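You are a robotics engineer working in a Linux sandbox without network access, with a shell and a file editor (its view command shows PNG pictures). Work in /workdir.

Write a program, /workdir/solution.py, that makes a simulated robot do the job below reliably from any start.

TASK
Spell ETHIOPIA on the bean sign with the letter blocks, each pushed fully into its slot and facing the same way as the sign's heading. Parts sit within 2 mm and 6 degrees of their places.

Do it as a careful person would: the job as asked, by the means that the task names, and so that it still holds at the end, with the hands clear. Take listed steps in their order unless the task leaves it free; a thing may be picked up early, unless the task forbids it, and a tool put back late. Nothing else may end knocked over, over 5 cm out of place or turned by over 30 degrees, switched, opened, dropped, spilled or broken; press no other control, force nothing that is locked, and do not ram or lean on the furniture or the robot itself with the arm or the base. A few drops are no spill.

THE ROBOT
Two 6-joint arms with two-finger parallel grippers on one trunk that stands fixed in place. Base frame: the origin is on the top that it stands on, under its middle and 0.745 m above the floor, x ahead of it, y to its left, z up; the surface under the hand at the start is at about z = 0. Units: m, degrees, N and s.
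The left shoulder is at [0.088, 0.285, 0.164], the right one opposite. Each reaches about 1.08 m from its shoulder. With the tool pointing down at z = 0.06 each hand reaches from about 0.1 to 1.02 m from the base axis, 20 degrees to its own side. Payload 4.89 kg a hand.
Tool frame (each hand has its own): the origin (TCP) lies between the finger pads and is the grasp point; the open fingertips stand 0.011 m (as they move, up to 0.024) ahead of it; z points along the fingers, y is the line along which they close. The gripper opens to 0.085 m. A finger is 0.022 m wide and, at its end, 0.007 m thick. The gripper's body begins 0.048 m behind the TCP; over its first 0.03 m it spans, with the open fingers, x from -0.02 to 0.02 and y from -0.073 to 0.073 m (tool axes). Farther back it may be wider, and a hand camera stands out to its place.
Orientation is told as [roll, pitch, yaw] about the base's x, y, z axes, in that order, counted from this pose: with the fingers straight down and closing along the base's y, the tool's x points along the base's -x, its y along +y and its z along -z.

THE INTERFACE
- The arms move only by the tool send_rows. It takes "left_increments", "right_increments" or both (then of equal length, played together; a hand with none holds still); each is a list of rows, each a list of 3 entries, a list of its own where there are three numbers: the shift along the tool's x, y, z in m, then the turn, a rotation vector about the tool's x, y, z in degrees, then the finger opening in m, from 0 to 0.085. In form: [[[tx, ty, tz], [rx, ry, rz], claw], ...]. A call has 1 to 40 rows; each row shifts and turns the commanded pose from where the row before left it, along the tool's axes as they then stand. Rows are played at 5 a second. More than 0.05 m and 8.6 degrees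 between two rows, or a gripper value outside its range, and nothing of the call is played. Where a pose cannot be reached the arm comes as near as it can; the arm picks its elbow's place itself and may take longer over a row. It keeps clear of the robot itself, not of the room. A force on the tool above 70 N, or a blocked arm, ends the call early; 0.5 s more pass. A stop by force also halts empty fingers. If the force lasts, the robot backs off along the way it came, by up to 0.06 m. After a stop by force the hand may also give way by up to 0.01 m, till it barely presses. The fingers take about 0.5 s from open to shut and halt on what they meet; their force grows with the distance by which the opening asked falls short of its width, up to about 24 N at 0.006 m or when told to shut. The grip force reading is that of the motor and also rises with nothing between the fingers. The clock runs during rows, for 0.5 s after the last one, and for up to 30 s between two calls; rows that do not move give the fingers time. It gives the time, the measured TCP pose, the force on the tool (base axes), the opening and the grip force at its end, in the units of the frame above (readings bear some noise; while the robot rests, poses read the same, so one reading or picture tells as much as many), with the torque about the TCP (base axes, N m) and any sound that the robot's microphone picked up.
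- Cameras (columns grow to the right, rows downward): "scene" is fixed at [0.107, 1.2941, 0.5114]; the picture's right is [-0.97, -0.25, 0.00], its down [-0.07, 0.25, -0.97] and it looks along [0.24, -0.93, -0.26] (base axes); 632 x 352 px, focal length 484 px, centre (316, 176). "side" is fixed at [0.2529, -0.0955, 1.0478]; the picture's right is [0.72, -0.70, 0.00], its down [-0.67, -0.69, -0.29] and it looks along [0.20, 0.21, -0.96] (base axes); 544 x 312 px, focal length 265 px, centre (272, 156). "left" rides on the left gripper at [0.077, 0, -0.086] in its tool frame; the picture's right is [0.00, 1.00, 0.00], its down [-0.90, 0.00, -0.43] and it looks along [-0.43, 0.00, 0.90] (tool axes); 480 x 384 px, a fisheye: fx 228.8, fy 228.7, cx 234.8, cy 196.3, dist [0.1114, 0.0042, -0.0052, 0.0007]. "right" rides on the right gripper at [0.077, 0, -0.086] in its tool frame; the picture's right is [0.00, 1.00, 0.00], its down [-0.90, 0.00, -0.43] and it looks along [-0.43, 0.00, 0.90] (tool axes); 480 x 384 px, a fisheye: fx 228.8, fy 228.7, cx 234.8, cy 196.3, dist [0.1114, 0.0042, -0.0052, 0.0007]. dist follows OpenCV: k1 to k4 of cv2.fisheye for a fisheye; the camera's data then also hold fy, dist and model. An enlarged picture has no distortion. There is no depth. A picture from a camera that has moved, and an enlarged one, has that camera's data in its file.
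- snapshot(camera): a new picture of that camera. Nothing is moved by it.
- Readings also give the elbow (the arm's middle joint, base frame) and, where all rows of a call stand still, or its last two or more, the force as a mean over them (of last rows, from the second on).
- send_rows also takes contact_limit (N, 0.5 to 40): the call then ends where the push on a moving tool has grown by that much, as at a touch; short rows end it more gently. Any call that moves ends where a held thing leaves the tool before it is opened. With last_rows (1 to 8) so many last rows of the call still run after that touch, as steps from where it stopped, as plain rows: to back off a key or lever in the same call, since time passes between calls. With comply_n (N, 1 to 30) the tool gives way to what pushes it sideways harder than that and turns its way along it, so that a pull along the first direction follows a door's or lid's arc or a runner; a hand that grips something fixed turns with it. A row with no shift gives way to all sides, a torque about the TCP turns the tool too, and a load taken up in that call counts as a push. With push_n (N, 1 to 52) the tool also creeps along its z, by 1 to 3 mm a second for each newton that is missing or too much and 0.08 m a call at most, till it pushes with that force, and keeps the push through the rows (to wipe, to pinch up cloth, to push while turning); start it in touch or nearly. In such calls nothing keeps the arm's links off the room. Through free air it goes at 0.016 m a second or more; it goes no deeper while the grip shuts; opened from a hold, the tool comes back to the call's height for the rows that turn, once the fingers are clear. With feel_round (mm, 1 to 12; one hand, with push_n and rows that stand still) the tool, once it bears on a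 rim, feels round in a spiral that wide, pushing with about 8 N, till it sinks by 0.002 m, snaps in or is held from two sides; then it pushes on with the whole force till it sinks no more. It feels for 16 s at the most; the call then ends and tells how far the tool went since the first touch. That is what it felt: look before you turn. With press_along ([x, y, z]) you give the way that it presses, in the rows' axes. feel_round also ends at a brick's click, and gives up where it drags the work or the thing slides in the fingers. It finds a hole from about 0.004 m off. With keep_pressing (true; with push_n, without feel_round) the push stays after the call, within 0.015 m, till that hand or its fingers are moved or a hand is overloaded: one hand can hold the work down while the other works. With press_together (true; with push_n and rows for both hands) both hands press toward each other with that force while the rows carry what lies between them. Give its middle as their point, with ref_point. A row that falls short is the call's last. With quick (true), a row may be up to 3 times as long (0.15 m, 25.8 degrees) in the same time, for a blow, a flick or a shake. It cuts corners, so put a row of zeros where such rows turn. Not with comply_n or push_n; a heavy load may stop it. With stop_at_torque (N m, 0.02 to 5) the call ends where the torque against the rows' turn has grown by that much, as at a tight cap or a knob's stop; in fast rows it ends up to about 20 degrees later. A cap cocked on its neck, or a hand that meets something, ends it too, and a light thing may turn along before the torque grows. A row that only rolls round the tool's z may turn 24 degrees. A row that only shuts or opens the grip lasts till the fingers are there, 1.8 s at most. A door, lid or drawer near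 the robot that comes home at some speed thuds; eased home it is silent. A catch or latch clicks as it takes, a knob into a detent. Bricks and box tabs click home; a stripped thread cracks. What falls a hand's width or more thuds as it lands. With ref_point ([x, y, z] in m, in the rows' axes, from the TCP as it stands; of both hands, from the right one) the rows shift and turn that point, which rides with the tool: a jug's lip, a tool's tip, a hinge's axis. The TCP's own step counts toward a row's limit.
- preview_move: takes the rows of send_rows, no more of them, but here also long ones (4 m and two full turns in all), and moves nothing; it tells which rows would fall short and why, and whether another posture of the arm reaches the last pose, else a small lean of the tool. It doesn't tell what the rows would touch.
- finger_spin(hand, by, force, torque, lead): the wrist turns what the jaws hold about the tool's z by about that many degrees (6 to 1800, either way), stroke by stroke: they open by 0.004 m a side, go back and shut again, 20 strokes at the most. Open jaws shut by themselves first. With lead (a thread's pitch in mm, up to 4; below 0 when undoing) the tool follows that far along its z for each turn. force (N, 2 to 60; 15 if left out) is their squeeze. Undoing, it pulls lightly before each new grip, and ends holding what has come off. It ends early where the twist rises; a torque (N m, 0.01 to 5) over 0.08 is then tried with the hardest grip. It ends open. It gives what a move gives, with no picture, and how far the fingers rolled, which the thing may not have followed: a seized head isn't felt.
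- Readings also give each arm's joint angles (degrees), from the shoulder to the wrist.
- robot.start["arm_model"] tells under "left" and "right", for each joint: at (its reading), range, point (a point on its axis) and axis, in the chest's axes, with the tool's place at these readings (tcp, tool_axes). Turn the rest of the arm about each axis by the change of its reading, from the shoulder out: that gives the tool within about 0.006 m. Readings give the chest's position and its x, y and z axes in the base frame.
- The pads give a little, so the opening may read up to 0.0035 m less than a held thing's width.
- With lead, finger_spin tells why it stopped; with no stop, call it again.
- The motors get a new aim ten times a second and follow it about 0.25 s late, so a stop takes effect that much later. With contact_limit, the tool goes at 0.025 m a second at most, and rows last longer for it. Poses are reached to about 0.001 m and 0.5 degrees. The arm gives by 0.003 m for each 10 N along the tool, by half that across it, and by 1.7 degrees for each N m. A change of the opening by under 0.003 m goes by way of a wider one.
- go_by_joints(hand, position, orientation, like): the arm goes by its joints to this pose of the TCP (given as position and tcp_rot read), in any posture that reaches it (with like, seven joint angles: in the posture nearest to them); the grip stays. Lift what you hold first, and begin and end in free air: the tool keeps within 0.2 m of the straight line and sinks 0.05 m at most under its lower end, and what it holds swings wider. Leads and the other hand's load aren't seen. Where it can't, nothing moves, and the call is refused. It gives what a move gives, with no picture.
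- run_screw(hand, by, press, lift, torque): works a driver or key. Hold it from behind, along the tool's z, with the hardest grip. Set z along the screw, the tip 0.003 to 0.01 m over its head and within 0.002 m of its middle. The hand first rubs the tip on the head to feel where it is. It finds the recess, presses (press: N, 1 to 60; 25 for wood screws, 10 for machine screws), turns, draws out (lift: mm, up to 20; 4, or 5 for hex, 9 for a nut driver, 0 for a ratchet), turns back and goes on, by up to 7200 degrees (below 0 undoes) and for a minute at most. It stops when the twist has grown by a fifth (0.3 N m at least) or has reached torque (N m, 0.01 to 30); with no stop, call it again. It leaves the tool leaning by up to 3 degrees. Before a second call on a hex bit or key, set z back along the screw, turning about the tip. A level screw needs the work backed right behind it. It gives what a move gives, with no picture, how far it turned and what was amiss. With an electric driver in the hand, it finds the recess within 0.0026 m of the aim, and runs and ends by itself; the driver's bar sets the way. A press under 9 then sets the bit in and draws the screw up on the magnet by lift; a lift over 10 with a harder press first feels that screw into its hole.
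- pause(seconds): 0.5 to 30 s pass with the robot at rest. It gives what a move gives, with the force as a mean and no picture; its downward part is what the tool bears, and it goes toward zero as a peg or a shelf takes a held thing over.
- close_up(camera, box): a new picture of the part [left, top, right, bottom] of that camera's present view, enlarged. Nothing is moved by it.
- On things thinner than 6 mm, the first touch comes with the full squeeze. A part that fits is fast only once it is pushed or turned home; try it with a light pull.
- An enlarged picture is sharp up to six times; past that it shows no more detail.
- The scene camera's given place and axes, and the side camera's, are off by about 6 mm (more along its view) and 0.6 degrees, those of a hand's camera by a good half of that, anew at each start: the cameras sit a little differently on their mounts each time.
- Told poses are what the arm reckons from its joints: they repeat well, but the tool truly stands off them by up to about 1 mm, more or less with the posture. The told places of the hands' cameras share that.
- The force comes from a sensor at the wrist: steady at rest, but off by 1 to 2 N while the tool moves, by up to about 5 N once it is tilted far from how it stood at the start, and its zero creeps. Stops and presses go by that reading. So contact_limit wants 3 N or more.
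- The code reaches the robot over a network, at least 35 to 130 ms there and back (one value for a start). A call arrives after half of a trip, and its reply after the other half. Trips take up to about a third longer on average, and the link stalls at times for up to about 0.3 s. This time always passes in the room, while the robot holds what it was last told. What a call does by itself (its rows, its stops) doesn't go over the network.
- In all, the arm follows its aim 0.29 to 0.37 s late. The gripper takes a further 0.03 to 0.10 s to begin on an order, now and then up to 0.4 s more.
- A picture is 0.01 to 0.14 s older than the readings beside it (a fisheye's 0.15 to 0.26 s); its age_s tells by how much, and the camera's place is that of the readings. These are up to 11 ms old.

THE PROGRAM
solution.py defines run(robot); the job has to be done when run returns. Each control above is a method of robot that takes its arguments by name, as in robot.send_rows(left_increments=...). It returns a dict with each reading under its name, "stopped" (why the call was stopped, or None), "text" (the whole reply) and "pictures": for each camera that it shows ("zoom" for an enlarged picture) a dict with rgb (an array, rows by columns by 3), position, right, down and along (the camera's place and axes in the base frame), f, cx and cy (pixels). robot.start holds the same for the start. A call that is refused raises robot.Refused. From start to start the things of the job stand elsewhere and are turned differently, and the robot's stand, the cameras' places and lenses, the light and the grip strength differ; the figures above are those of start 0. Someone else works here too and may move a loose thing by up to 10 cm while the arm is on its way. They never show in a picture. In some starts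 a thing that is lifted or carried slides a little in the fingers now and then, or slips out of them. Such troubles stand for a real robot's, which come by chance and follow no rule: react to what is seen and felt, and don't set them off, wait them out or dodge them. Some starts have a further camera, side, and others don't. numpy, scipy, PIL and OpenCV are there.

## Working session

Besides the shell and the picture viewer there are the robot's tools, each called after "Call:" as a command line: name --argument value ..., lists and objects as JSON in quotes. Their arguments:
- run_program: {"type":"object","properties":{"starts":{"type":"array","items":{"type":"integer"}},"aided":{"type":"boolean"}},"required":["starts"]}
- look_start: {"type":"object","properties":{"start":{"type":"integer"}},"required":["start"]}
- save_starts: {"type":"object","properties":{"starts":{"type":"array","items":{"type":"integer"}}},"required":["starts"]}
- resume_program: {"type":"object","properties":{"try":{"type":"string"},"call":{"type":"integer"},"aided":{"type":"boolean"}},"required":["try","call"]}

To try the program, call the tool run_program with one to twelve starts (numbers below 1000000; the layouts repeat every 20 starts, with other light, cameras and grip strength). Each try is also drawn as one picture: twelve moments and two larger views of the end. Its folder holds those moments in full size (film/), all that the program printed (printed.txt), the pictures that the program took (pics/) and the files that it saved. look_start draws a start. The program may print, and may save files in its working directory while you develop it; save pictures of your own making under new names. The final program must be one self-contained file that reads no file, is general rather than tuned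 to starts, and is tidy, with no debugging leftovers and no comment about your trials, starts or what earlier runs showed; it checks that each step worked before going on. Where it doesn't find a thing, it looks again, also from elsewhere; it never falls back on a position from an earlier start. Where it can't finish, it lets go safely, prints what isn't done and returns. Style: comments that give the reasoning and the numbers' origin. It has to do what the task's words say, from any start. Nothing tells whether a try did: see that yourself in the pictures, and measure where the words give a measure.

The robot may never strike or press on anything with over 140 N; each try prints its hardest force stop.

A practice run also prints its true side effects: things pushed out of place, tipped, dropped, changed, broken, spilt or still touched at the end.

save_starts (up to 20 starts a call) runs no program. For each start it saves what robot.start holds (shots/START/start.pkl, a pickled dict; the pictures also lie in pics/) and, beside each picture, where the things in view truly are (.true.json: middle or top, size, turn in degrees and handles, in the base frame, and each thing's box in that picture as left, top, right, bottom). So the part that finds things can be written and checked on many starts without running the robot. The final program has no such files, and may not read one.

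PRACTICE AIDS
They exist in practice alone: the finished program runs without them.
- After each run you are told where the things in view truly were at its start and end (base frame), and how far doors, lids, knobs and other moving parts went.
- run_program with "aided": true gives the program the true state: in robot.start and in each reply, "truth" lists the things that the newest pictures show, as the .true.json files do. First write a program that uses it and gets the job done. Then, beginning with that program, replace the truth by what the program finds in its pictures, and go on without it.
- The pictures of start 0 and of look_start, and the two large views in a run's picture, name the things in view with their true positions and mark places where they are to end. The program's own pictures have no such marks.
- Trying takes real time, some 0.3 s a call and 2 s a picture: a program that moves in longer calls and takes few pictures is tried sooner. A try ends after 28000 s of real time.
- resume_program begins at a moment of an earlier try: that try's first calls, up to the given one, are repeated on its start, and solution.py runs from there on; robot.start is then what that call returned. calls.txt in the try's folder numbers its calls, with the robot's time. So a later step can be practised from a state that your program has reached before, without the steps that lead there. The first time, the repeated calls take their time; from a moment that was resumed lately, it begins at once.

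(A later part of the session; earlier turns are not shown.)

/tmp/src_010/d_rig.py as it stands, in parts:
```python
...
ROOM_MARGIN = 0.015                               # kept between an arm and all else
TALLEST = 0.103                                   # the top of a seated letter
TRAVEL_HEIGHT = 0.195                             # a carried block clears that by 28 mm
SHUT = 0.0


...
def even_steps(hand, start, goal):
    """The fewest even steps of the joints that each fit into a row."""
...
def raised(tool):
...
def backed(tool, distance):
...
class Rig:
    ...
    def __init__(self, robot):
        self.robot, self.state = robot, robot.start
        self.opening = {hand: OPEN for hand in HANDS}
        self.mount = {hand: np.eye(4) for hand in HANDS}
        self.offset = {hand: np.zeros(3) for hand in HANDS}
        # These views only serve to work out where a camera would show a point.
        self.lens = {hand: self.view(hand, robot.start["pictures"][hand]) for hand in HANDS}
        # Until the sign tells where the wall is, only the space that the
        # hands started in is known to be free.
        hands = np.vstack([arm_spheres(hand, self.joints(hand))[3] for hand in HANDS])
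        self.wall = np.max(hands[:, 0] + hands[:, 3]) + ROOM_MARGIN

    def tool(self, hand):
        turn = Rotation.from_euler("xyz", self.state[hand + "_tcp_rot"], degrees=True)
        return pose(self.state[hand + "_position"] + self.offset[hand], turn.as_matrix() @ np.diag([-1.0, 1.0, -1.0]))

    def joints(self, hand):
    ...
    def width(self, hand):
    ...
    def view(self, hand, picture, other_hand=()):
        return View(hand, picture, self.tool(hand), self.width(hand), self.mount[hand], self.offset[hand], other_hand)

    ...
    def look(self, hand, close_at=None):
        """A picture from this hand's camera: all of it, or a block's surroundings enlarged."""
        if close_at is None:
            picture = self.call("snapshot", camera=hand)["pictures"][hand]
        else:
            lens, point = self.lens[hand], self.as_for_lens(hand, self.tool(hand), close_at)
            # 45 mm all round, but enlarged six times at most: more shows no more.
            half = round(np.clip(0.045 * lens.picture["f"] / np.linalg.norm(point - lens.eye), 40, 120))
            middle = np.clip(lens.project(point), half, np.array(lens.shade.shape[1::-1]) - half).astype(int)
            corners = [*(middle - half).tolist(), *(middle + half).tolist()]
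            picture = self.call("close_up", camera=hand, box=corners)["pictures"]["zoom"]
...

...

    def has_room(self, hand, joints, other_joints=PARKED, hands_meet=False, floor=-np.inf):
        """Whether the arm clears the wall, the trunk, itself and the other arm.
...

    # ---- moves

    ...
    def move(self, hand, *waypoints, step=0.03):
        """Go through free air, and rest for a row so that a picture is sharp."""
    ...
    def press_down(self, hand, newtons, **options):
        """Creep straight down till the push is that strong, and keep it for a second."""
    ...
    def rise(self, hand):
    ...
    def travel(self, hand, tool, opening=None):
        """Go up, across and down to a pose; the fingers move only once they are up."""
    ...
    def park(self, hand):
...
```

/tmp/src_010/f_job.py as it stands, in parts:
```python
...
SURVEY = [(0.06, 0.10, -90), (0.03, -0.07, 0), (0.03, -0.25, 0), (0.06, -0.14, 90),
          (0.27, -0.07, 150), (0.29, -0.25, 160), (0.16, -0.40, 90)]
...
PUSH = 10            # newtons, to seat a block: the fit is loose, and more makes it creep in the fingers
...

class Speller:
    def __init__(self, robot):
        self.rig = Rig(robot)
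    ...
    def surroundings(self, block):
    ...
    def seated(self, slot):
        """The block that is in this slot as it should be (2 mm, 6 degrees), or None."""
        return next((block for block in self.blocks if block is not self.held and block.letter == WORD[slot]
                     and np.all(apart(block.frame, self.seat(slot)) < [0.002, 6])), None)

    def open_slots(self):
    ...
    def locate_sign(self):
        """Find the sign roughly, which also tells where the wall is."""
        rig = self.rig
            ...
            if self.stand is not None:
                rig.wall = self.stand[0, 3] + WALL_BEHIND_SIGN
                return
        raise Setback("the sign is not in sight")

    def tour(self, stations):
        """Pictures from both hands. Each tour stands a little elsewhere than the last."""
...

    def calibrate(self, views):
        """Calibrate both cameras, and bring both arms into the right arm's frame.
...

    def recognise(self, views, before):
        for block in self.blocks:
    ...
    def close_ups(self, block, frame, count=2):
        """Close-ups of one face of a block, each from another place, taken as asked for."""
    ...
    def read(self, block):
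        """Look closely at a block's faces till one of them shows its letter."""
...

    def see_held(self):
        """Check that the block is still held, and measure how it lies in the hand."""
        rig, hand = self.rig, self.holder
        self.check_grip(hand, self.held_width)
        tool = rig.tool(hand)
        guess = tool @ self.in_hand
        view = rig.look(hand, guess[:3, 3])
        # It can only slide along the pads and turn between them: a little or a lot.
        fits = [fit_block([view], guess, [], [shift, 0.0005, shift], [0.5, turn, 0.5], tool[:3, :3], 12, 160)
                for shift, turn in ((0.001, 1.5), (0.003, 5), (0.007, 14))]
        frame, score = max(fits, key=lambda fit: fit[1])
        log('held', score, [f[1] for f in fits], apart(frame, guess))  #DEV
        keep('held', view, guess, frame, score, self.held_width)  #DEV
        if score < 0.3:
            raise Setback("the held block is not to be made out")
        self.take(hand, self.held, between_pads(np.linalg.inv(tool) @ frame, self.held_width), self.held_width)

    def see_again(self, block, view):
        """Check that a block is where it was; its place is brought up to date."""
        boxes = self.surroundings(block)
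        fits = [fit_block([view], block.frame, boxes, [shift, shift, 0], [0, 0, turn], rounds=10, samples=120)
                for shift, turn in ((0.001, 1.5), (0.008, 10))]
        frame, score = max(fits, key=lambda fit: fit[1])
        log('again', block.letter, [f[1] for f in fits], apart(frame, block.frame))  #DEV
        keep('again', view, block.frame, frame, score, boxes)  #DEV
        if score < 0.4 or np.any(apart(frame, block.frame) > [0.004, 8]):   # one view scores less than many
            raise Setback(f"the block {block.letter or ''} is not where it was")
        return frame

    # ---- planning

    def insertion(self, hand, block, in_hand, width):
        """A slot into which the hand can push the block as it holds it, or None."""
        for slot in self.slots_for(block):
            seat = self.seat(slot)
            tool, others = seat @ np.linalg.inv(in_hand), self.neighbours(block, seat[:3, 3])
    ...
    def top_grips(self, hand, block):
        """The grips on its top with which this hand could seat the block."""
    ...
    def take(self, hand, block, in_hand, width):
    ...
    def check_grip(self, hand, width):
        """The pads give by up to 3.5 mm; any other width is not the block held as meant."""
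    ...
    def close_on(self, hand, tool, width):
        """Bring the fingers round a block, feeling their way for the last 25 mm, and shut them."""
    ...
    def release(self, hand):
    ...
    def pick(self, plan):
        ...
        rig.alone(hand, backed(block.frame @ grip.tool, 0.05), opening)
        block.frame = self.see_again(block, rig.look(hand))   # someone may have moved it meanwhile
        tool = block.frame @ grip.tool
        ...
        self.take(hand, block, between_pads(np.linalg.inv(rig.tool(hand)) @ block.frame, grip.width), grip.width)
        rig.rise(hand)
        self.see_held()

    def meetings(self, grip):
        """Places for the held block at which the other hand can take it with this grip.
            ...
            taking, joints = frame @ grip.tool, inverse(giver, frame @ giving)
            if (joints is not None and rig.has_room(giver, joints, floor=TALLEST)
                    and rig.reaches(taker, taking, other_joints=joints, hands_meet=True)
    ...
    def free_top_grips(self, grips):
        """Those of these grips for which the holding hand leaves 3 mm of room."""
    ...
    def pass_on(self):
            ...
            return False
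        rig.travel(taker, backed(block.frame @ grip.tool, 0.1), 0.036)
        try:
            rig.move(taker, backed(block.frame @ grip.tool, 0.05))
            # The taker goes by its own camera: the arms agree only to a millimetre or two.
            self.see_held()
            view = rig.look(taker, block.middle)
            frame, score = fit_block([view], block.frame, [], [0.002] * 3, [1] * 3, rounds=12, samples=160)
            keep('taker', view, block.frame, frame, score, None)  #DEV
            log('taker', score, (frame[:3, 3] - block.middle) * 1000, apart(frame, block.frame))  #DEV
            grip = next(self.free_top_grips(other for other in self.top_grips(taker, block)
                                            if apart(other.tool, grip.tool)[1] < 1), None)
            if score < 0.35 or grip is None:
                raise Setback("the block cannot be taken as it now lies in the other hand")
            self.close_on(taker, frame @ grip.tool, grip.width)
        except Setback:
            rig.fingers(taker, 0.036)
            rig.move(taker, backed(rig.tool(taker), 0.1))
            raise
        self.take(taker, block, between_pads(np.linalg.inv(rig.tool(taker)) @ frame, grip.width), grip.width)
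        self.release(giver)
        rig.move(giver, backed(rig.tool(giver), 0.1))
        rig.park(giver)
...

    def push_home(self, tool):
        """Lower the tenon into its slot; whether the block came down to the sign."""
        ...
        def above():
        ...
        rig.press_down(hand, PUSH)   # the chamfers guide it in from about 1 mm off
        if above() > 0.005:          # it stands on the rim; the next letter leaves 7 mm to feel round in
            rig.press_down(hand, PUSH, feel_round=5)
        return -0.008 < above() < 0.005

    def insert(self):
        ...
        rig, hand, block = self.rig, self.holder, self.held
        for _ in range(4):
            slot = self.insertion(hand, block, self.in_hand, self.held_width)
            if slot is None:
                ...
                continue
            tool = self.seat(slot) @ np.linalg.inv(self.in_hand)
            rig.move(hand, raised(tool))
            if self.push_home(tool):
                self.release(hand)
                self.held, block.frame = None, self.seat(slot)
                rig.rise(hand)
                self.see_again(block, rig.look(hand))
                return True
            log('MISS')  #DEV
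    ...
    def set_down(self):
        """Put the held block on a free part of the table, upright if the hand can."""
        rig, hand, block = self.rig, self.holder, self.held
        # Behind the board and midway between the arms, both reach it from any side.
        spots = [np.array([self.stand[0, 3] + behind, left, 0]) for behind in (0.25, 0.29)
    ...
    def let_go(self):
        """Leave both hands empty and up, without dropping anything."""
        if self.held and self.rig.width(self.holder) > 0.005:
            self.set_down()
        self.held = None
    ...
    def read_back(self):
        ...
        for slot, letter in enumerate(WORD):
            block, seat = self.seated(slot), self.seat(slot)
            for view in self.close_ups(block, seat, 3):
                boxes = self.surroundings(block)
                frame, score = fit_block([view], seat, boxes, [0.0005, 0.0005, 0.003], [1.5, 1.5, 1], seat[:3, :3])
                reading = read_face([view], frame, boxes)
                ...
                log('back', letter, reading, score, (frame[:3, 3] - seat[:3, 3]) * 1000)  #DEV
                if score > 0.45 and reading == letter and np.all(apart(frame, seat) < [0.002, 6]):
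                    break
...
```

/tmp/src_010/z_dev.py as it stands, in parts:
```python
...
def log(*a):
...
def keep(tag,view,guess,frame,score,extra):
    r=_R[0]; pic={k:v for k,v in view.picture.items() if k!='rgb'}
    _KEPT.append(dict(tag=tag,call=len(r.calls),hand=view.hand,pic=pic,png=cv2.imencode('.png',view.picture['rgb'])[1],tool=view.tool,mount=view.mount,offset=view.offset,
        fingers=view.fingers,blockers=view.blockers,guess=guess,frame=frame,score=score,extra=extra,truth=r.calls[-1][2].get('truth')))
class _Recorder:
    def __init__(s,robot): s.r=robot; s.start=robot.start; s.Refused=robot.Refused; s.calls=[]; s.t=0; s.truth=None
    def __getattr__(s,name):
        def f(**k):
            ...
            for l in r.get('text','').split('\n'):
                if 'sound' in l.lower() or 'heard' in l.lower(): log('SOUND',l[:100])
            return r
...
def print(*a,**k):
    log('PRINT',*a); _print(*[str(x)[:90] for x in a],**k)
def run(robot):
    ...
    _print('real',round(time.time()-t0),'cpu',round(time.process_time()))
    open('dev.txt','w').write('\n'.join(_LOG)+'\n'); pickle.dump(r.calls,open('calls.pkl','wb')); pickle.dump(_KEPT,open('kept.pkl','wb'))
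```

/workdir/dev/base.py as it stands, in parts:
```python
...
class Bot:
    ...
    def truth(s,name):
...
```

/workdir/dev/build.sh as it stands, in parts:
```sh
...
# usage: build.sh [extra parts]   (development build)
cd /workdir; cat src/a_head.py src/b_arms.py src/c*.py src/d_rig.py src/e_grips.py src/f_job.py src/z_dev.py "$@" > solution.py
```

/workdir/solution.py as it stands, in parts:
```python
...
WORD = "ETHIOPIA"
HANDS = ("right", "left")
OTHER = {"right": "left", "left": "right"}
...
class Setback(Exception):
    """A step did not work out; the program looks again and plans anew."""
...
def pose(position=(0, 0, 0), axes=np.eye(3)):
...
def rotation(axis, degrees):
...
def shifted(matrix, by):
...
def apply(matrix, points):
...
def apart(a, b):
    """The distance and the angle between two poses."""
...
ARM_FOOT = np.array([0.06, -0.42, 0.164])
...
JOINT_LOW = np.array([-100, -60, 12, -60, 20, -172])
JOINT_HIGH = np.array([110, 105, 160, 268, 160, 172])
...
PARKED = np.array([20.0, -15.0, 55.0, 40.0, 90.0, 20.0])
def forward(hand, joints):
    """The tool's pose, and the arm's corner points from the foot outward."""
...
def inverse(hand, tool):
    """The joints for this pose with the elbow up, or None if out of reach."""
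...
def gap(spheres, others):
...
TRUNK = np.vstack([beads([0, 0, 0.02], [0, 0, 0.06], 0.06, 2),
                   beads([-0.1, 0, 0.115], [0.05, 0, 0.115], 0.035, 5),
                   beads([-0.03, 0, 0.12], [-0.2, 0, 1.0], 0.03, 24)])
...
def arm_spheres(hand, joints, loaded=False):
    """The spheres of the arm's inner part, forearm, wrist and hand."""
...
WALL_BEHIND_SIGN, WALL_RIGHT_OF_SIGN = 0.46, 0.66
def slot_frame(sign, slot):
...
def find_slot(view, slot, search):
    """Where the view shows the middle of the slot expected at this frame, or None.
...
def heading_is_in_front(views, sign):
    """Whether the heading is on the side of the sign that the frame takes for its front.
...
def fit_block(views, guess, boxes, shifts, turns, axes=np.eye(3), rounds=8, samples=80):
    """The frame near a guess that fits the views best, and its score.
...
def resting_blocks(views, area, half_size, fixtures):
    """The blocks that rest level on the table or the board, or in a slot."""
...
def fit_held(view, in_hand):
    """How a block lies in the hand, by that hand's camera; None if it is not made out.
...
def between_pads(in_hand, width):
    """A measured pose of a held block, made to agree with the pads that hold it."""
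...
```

```bash
cd /workdir && python3 - <<'E'
def sub(f,a,b):
    s=open(f).read(); assert s.count(a)==1,(f,a,s.count(a)); open(f,'w').write(s.replace(a,b))
def cut(f,a,b,new):
    s=open(f).read(); i=s.index(a); j=s.index(b,i); open(f,'w').write(s[:i]+new+s[j:])
f='src/d_rig.py'
sub(f,"        self.offset = {hand: np.zeros(3) for hand in HANDS}\n","")
sub(f,'''        # Until the sign tells where the wall is, only the space that the
        # hands started in is known to be free.
        hands = np.vstack([arm_spheres(hand, self.joints(hand))[3] for hand in HANDS])
        self.wall = np.max(hands[:, 0] + hands[:, 3]) + ROOM_MARGIN
''','''        # The walls ahead (an x) and on the right (a y). Until the sign tells
        # where they are, they are taken to be as near as they can be.
        hands = np.vstack([arm_spheres(hand, self.joints(hand))[3] for hand in HANDS])
        self.wall, self.side_wall = np.max(hands[:, 0] + hands[:, 3]) + ROOM_MARGIN, NEAREST_SIDE_WALL
''')
sub(f,'SHUT = 0.0\n','NEAREST_SIDE_WALL = ARM_FOOT[1] - 0.11            # it just leaves room for the parked arm\nSHUT = 0.0\n')
sub(f,'self.state[hand + "_position"] + self.offset[hand]','self.state[hand + "_position"]')
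sub(f,"self.mount[hand], self.offset[hand], other_hand)","self.mount[hand], other_hand)")
sub(f,'''            # 45 mm all round, but enlarged six times at most: more shows no more.
            half = round(np.clip(0.045 *''','''            # 50 mm all round, but enlarged six times at most: more shows no more.
            half = round(np.clip(0.05 *''')
cut(f,"    def has_room(","    # ---- moves",'''    def room(self, hand, joints, other_joints=PARKED, hands_meet=False, floor=-np.inf):
        """The arm's least gap to the walls, the trunk, itself and the other arm.

        The hand must keep above the floor given, the rest above all blocks."""
        if joints is None:
            return -np.inf
        inner, forearm, wrist, tool = arm_spheres(hand, joints, self.opening[hand] == SHUT)
        other = arm_spheres(OTHER[hand], other_joints, self.opening[OTHER[hand]] == SHUT)
        arm = np.vstack([forearm, wrist])
        whole = np.vstack([inner, arm, tool])
        return min(self.wall - np.max(whole[:, 0] + whole[:, 3]), np.min(whole[:, 1] - whole[:, 3]) - self.side_wall,
                   np.min(arm[:, 2] - arm[:, 3]) - TALLEST, np.min(tool[:, 2] - tool[:, 3]) - floor,
                   gap(whole, np.vstack([TRUNK, *other[:3]])),
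                   gap(np.vstack([inner, arm]) if hands_meet else whole, other[3]),
                   gap(np.vstack([wrist, tool]), inner),
                   gap(tool[6:], forearm))   # the first six are the gripper's body, next to the wrist

    def hands_meet(self):
        return gap(*(arm_spheres(hand, self.joints(hand))[3] for hand in HANDS)) < ROOM_MARGIN

    def reaches(self, hand, tool, **conditions):
        """Whether the arm can safely take this pose, coming down from travel height."""
        return all(self.room(hand, inverse(hand, each), **conditions) > ROOM_MARGIN for each in (tool, raised(tool)))

    def route(self, hand, tool):
        """Poses that lead through free air to this one, or None.

        The straight line comes first, turning as evenly moving joints would, so
        that the arm keeps its posture. Then come the arcs of even joints, if
        need be by way of postures drawn in toward the shoulder, or of any."""
        start, goal, other = self.joints(hand), inverse(hand, tool), self.joints(OTHER[hand])
        if goal is None:
            return None
        # An arm that stands in a tight place may leave it, but not get closer.
        needed = min(ROOM_MARGIN, self.room(hand, start, other, floor=TALLEST) - 0.001)
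        even, middle, drawn_in = even_steps(hand, start, goal), (start + goal) / 2, [-5, 105, 100, 90]
        line = np.linspace(self.tool(hand)[:3, 3], tool[:3, 3], len(even) + 1)[1:]
        straight = [inverse(hand, pose(point, forward(hand, joints)[0][:3, :3])) for point, joints in zip(line, even)]
        detours = [[], [np.r_[middle[0], drawn_in, middle[5]]]]
        detours += [[np.r_[start[0], first, start[5]], np.r_[goal[0], second, goal[5]]]
                    for first, second in itertools.product((drawn_in, PARKED[1:5]), repeat=2)]
        strays = np.random.default_rng(0).normal(size=(200, 1, 6)) * np.linspace(8, 30, 200)[:, None, None]
        detours += list(np.clip(middle + strays * [1, 1, 1, 1, 0.3, 1], JOINT_LOW, JOINT_HIGH))
        arcs = ([joints for a, b in itertools.pairwise([start, *detour, goal]) for joints in even_steps(hand, a, b)]
                for detour in detours)
        for path in itertools.chain([straight], arcs):
            if (all(self.room(hand, joints, other, floor=TALLEST) > needed for joints in path)
                    and np.abs(np.diff([start, *path], axis=0)).max() < 30):   # no joint may flip round
                return [forward(hand, joints)[0] for joints in path]
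        return None

''')
f='src/f_job.py'
sub(f,'''        """The block that is in this slot as it should be (2 mm, 6 degrees), or None."""
        return next((block for block in self.blocks if block is not self.held and block.letter == WORD[slot]
                     and np.all(apart(block.frame, self.seat(slot)) < [0.002, 6])), None)
''','''        """The block that is in this slot as it should be, or None."""
        return next((block for block in self.blocks if block is not self.held and block.letter == WORD[slot]
                     and is_home(block.frame, self.seat(slot))), None)
''')
sub(f,'''class Speller:
''','''def is_home(frame, seat):
    """Whether a block is fully in its slot.

    Only with its tenon in the slot can it stand upright at that height, so
    sideways the test leaves room for a sign that has been nudged."""
    return abs(frame[2, 3] - seat[2, 3]) < 0.002 and np.all(apart(frame, seat) < [0.006, 6])


class Speller:
''')
sub(f,'which also tells where the wall is."""','which also tells where the walls are."""')
sub(f,'''                rig.wall = self.stand[0, 3] + WALL_BEHIND_SIGN
''','''                rig.wall = self.stand[0, 3] + WALL_BEHIND_SIGN
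                rig.side_wall = min(NEAREST_SIDE_WALL, self.stand[1, 3] - WALL_RIGHT_OF_SIGN)
''')
cut(f,"    def calibrate(self","    def recognise(",'''    def measure_sign(self, views):
        """Find the sign's place from its open slots; the first time, calibrate the cameras too."""
        rig, first = self.rig, self.sign is None
        stand, sightings = calibrate(views, self.stand, first)
        log('SIGN', (stand[:3, 3] - self.stand[:3, 3]) * 1000, apart(stand, self.stand)[1], dict(sightings))  #DEV
        if first:
            if min(sightings[hand] for hand in HANDS) < 12:
                raise Setback("a hand camera sees too few of the sign's slots")
            for view in views:
                rig.mount[view.hand] = rig.lens[view.hand].mount = view.mount
            self.sign = stand @ rotation(Z, 0 if heading_is_in_front(views, stand) else 180)
            self.stand = stand
        elif sightings.total() > 3:
            self.sign, self.stand = stand @ np.linalg.inv(self.stand) @ self.sign, stand

    def survey(self):
        """Find the sign and all blocks anew, and read what can be read of them."""
        if self.sign is None:
            self.locate_sign()
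        views, before = self.tour(SURVEY), self.blocks
        self.measure_sign(views)
        keep_survey(self, views)  #DEV
        area = apply(self.stand, 0.1 * Y), (0.24, 0.48)
        self.blocks = resting_blocks(views, *area, self.fixtures)
        self.recognise(views, before)

''')
cut(f,"    def see_held(","    # ---- planning",'''    def see_held(self):
        """Check that the block is still held, and measure how it lies in the hand."""
        rig, hand = self.rig, self.holder
        self.check_grip(hand, self.held_width)
        view = rig.look(hand, apply(rig.tool(hand), self.in_hand[:3, 3]))
        in_hand = fit_held(view, self.in_hand)
        _f = view.tool @ (self.in_hand if in_hand is None else in_hand)  #DEV
        log('held', *fit_held.last, apart(_f, view.tool @ self.in_hand))  #DEV
        keep('held', view, view.tool @ self.in_hand, _f, fit_held.last[1], self.held_width)  #DEV
        if in_hand is None:
            raise Setback("the held block is not to be made out")
        self.take(hand, self.held, in_hand, self.held_width)

    def see_again(self, block, hand):
        """Check from above that a block is where it was, and measure its place anew."""
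        view, boxes = self.rig.look(hand, block.middle), self.surroundings(block)
        (frame, score), (rival, its_score) = (
            fit_block([view], block.frame, boxes, [shift, shift, 0], [0, 0, turn], rounds=10, samples=120)
            for shift, turn in ((0.001, 1.5), (0.008, 10)))
        log('again', block.letter, score, apart(frame, block.frame), its_score, apart(rival, block.frame))  #DEV
        keep('again', view, block.frame, frame, score, boxes)  #DEV
        if its_score > score + 0.05:
            frame, score = rival, its_score
        if score < 0.4 or np.any(apart(frame, block.frame) > [0.004, 8]):   # one view scores less than many
            raise Setback(f"the block {block.letter or '?'} is not where it was")
        return frame

    def see_seat(self, slot):
        """A slot's seat as the holding hand sees it: the sign is loose, and may have been nudged."""
        frame = slot_frame(self.sign, slot)
        middle = find_slot(self.rig.look(self.holder, frame[:3, 3]), frame, 0.005)
        log('slot', middle is not None and (middle - frame[:3, 3])[:2] * 1000)  #DEV
        return self.seat(slot) if middle is None else shifted(self.seat(slot), (middle - frame[:3, 3]) * [1, 1, 0])

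''')
sub(f,"self.see_again(block, rig.look(hand))   # someone","self.see_again(block, hand)   # someone")
sub(f,'''        rig.rise(hand)
        self.see_held()

    def meetings''','''        rig.rise(hand)
        self.check_grip(hand, grip.width)

    def meetings''')
sub(f,"if (joints is not None and rig.has_room(giver, joints, floor=TALLEST)","if (rig.room(giver, joints, floor=TALLEST) > ROOM_MARGIN")
cut(f,"        rig.travel(taker, backed(block.frame @ grip.tool, 0.1), 0.036)","    def push_home",'''        rig.travel(taker, backed(block.frame @ grip.tool, 0.1), 0.036)
        self.see_held()   # it may have slid meanwhile
        grip = next(self.free_top_grips(other for other in self.top_grips(taker, block)
                                        if apart(other.tool, grip.tool)[1] < 1), None)
        if grip is None:
            return False
        self.close_on(taker, block.frame @ grip.tool, grip.width)
        self.take(taker, block, between_pads(np.linalg.inv(rig.tool(taker)) @ block.frame, grip.width), grip.width)
        self.part_hands()
        self.check_grip(taker, grip.width)
        rig.park(giver)
        return True

    def part_hands(self):
        """If the hands are together, the one that is not to hold the block opens and backs off."""
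        if self.rig.hands_meet():
            hand = OTHER[self.holder]
            self.release(hand)
            self.rig.move(hand, backed(self.rig.tool(hand), 0.1))

''')
sub(f,"def push_home(self, tool):","def push_home(self, tool, feel):")
sub(f,'''        if above() > 0.005:          # it stands on the rim; the next letter leaves 7 mm to feel round in
            rig.press_down(hand, PUSH, feel_round=5)
''','''        if above() > 0.005:          # it stands on the rim
            rig.press_down(hand, PUSH, feel_round=feel)
''')
sub(f,'''        for _ in range(4):
            slot = self.insertion''','''        for feel in (2, 4, 5):   # mm: narrowly at first, lest it drag the sign; the next letter is 7 mm away
            slot = self.insertion''')
sub(f,'''            tool = self.seat(slot) @ np.linalg.inv(self.in_hand)
            rig.move(hand, raised(tool))
            if self.push_home(tool):
                self.release(hand)
                self.held, block.frame = None, self.seat(slot)
                rig.rise(hand)
                self.see_again(block, rig.look(hand))
''','''            seat = self.see_seat(slot)
            tool = seat @ np.linalg.inv(self.in_hand)
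            rig.move(hand, raised(tool))
            if self.push_home(tool, feel):
                self.release(hand)
                self.held, block.frame = None, seat
                rig.rise(hand)
                self.see_again(block, hand)
''')
sub(f,'''        if self.held and self.rig.width(self.holder) > 0.005:
''','''        self.part_hands()
        if self.held and self.rig.width(self.holder) > 0.005:
''')
sub(f,'''        """Put the held block on a free part of the table, upright if the hand can."""
        rig, hand, block = self.rig, self.holder, self.held
''','''        """Put the held block on a free part of the table, upright if the hand can."""
        rig, hand, block = self.rig, self.holder, self.held
''')
sub(f,'''            block, seat = self.seated(slot), self.seat(slot)
            for view in self.close_ups(block, seat, 3):''','''            block = self.seated(slot)
            seat = pose(block.middle * [1, 1, 0] + self.seat(slot)[2, 3] * Z, self.sign[:3, :3])
            for view in self.close_ups(block, seat, 3):''')
sub(f,"[0.0005, 0.0005, 0.003], [1.5, 1.5, 1]","[0.001, 0.0005, 0.003], [1.5, 2.5, 1]")
sub(f,"if score > 0.45 and reading == letter and np.all(apart(frame, seat) < [0.002, 6]):","if score > 0.4 and reading == letter and is_home(frame, seat):")
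f='src/z_dev.py'
sub(f,",offset=view.offset,",",")
sub(f,"class _Recorder:",'''_SURV=[]
def keep_survey(sp,views):
    r=_R[0]; truth={}
    for n,k,x in r.calls[::-1]:
        if n=='snapshot' and len(truth)<len(views): truth[len(truth)]=x.get('truth') or []
    _SURV.append(dict(call=len(r.calls),stand=sp.stand,truth=list({(t['name'],tuple(t['centre'])):t for l in truth.values() for t in l}.values()),
        views=[dict(hand=v.hand,pic={k:x for k,x in v.picture.items() if k!='rgb'},png=cv2.imencode('.png',v.picture['rgb'])[1],tool=v.tool,mount=v.mount,fingers=v.fingers,blockers=v.blockers) for v in views]))
class _Recorder:''')
sub(f,"pickle.dump(_KEPT,open('kept.pkl','wb'))","pickle.dump(_KEPT,open('kept.pkl','wb')); pickle.dump(_SURV,open('surveys.pkl','wb'))")
sub(f,"if 'sound' in l.lower() or 'heard' in l.lower(): log('SOUND',l[:100])","if 'heard' in l or 'leant' in l: log('SOUND',l[:100]); 'leant' in l and _print(l)")
E
sed -i 's/\[str(x)\[:90\] for x in a\]/[str(x)[:75] for x in a]/' src/z_dev.py
dev/build.sh; grep -n "has_room\|offset" solution.py; cat dev/fake.py | head -40
```

```text
170:    offset = (SHOULDER_ASIDE + ELBOW_ASIDE + WRIST_ASIDE) / np.hypot(*reach[:2])
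171:    if offset >= 1:
173:    pan = np.arctan2(reach[1], reach[0]) - np.arcsin(offset)
"""A kinematic stand-in for the robot, to check routes without the simulator."""
import pickle, numpy as np, sys
sys.path.insert(0,'/workdir'); sys.path.insert(0,'/workdir/dev')
import solution as S, kin0
from scipy.spatial.transform import Rotation as Rot
class Fake:
    def __init__(s,n):
        s.start=pickle.load(open(f'/workdir/shots/{n}/start.pkl','rb')); s.start['truth']=kin0.truth(n); s.st=dict(s.start)
        s.T={h:S.pose(s.st[h+'_position'],kin0.R_of(s.st[h+'_tcp_rot'])) for h in S.HANDS}
    def send_rows(s,**k):
        for h in S.HANDS:
            for t,r,w in k.get(h+'_increments',[]):
                assert np.linalg.norm(t)<=0.05 and np.linalg.norm(r)<=8.6,(t,r)
                s.T[h]=s.T[h]@S.pose(t,Rot.from_rotvec(r,degrees=True).as_matrix()); s.st['t']+=0.2
            s.st[h+'_position']=s.T[h][:3,3].tolist(); s.st[h+'_tcp_rot']=Rot.from_matrix(s.T[h][:3,:3]@kin0.DOWN).as_euler('xyz',degrees=True).tolist()
            s.st[h+'_joint angles']=np.insert(S.inverse(h,s.T[h]),2,0).tolist()
        s.st['t']+=0.6
        return dict(s.st)
    def snapshot(s,camera): return s.start
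if __name__=='__main__':
    import os; os.chdir('/tmp')
    for n in range(20): print('--',n); S.run(Fake(n))
```

```bash
cd /workdir && ls -la src dev && wc -l src/*.py solution.py && cat dev/build.sh
```

```text
dev:
total 104
drwxr-xr-x 2 agent agent 4096 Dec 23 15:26 .
drwxr-xr-x 8 agent agent 4096 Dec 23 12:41 ..
-rw-r--r-- 1 agent agent 3787 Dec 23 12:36 base.py
-rwxr-xr-x 1 agent agent  194 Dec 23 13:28 build.sh
-rw-r--r-- 1 agent agent  953 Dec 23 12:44 cal0.py
-rw-r--r-- 1 agent agent  970 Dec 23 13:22 data.py
-rw-r--r-- 1 agent agent 1227 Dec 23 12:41 fake.py
-rw-r--r-- 1 agent agent 1840 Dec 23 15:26 kept.py
-rw-r--r-- 1 agent agent 2520 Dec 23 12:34 kin0.py
-rw-r--r-- 1 agent agent  743 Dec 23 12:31 mont.py
-rw-r--r-- 1 agent agent  761 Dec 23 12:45 t_cal.py
-rw-r--r-- 1 agent agent 1486 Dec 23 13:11 t_cal2.py
-rw-r--r-- 1 agent agent 1108 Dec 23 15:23 t_cal3.py
-rw-r--r-- 1 agent agent  744 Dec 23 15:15 t_calls.py
-rw-r--r-- 1 agent agent  996 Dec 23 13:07 t_det.py
-rw-r--r-- 1 agent agent  665 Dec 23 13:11 t_det2.py
-rw-r--r-- 1 agent agent 1593 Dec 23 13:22 t_det3.py
-rw-r--r-- 1 agent agent  948 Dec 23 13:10 t_err.py
-rw-r--r-- 1 agent agent 1290 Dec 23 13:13 t_faces.py
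-rw-r--r-- 1 agent agent 1520 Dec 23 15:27 t_held.py
-rw-r--r-- 1 agent agent  960 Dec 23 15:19 t_kept.py
-rw-r--r-- 1 agent agent  697 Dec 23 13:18 t_mosaic.py
-rw-r--r-- 1 agent agent  908 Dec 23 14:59 t_slide.py
-rw-r--r-- 1 agent agent 1305 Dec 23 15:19 t_slide2.py
-rw-r--r-- 1 agent agent  935 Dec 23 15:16 t_wall.py
-rw-r--r-- 1 agent agent  642 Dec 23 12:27 tools_dump.py

src:
total 116
drwxr-xr-x 2 agent agent  4096 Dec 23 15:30 .
drwxr-xr-x 8 agent agent  4096 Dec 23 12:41 ..
-rw-r--r-- 1 agent agent  4429 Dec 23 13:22 a_head.py
-rw-r--r-- 1 agent agent  4899 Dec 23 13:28 b_arms.py
-rw-r--r-- 1 agent agent  6009 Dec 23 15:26 c1_view.py
-rw-r--r-- 1 agent agent  6215 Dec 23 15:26 c2_sign.py
-rw-r--r-- 1 agent agent  9841 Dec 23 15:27 c3_blocks.py
-rw-r--r-- 1 agent agent  4006 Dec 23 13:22 c4_letters.py
-rw-r--r-- 1 agent agent  4011 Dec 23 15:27 c5_held.py
-rw-r--r-- 1 agent agent 10814 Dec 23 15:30 d_rig.py
-rw-r--r-- 1 agent agent  3871 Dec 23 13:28 e_grips.py
-rw-r--r-- 1 agent agent 28347 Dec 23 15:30 f_job.py
-rw-r--r-- 1 agent agent  1253 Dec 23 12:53 z_collect.py
-rw-r--r-- 1 agent agent  2751 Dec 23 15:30 z_dev.py
-rw-r--r-- 1 agent agent  2849 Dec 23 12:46 z_test.py
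   126 src/a_head.py
    97 src/b_arms.py
   119 src/c1_view.py
   118 src/c2_sign.py
   201 src/c3_blocks.py
    82 src/c4_letters.py
    65 src/c5_held.py
   212 src/d_rig.py
    77 src/e_grips.py
   536 src/f_job.py
    24 src/z_collect.py
    46 src/z_dev.py
    42 src/z_test.py
  1679 solution.py
  3424 total
#!/bin/bash
# usage: build.sh [extra parts]   (development build)
cd /workdir; cat src/a_head.py src/b_arms.py src/c*.py src/d_rig.py src/e_grips.py src/f_job.py src/z_dev.py "$@" > solution.py
```

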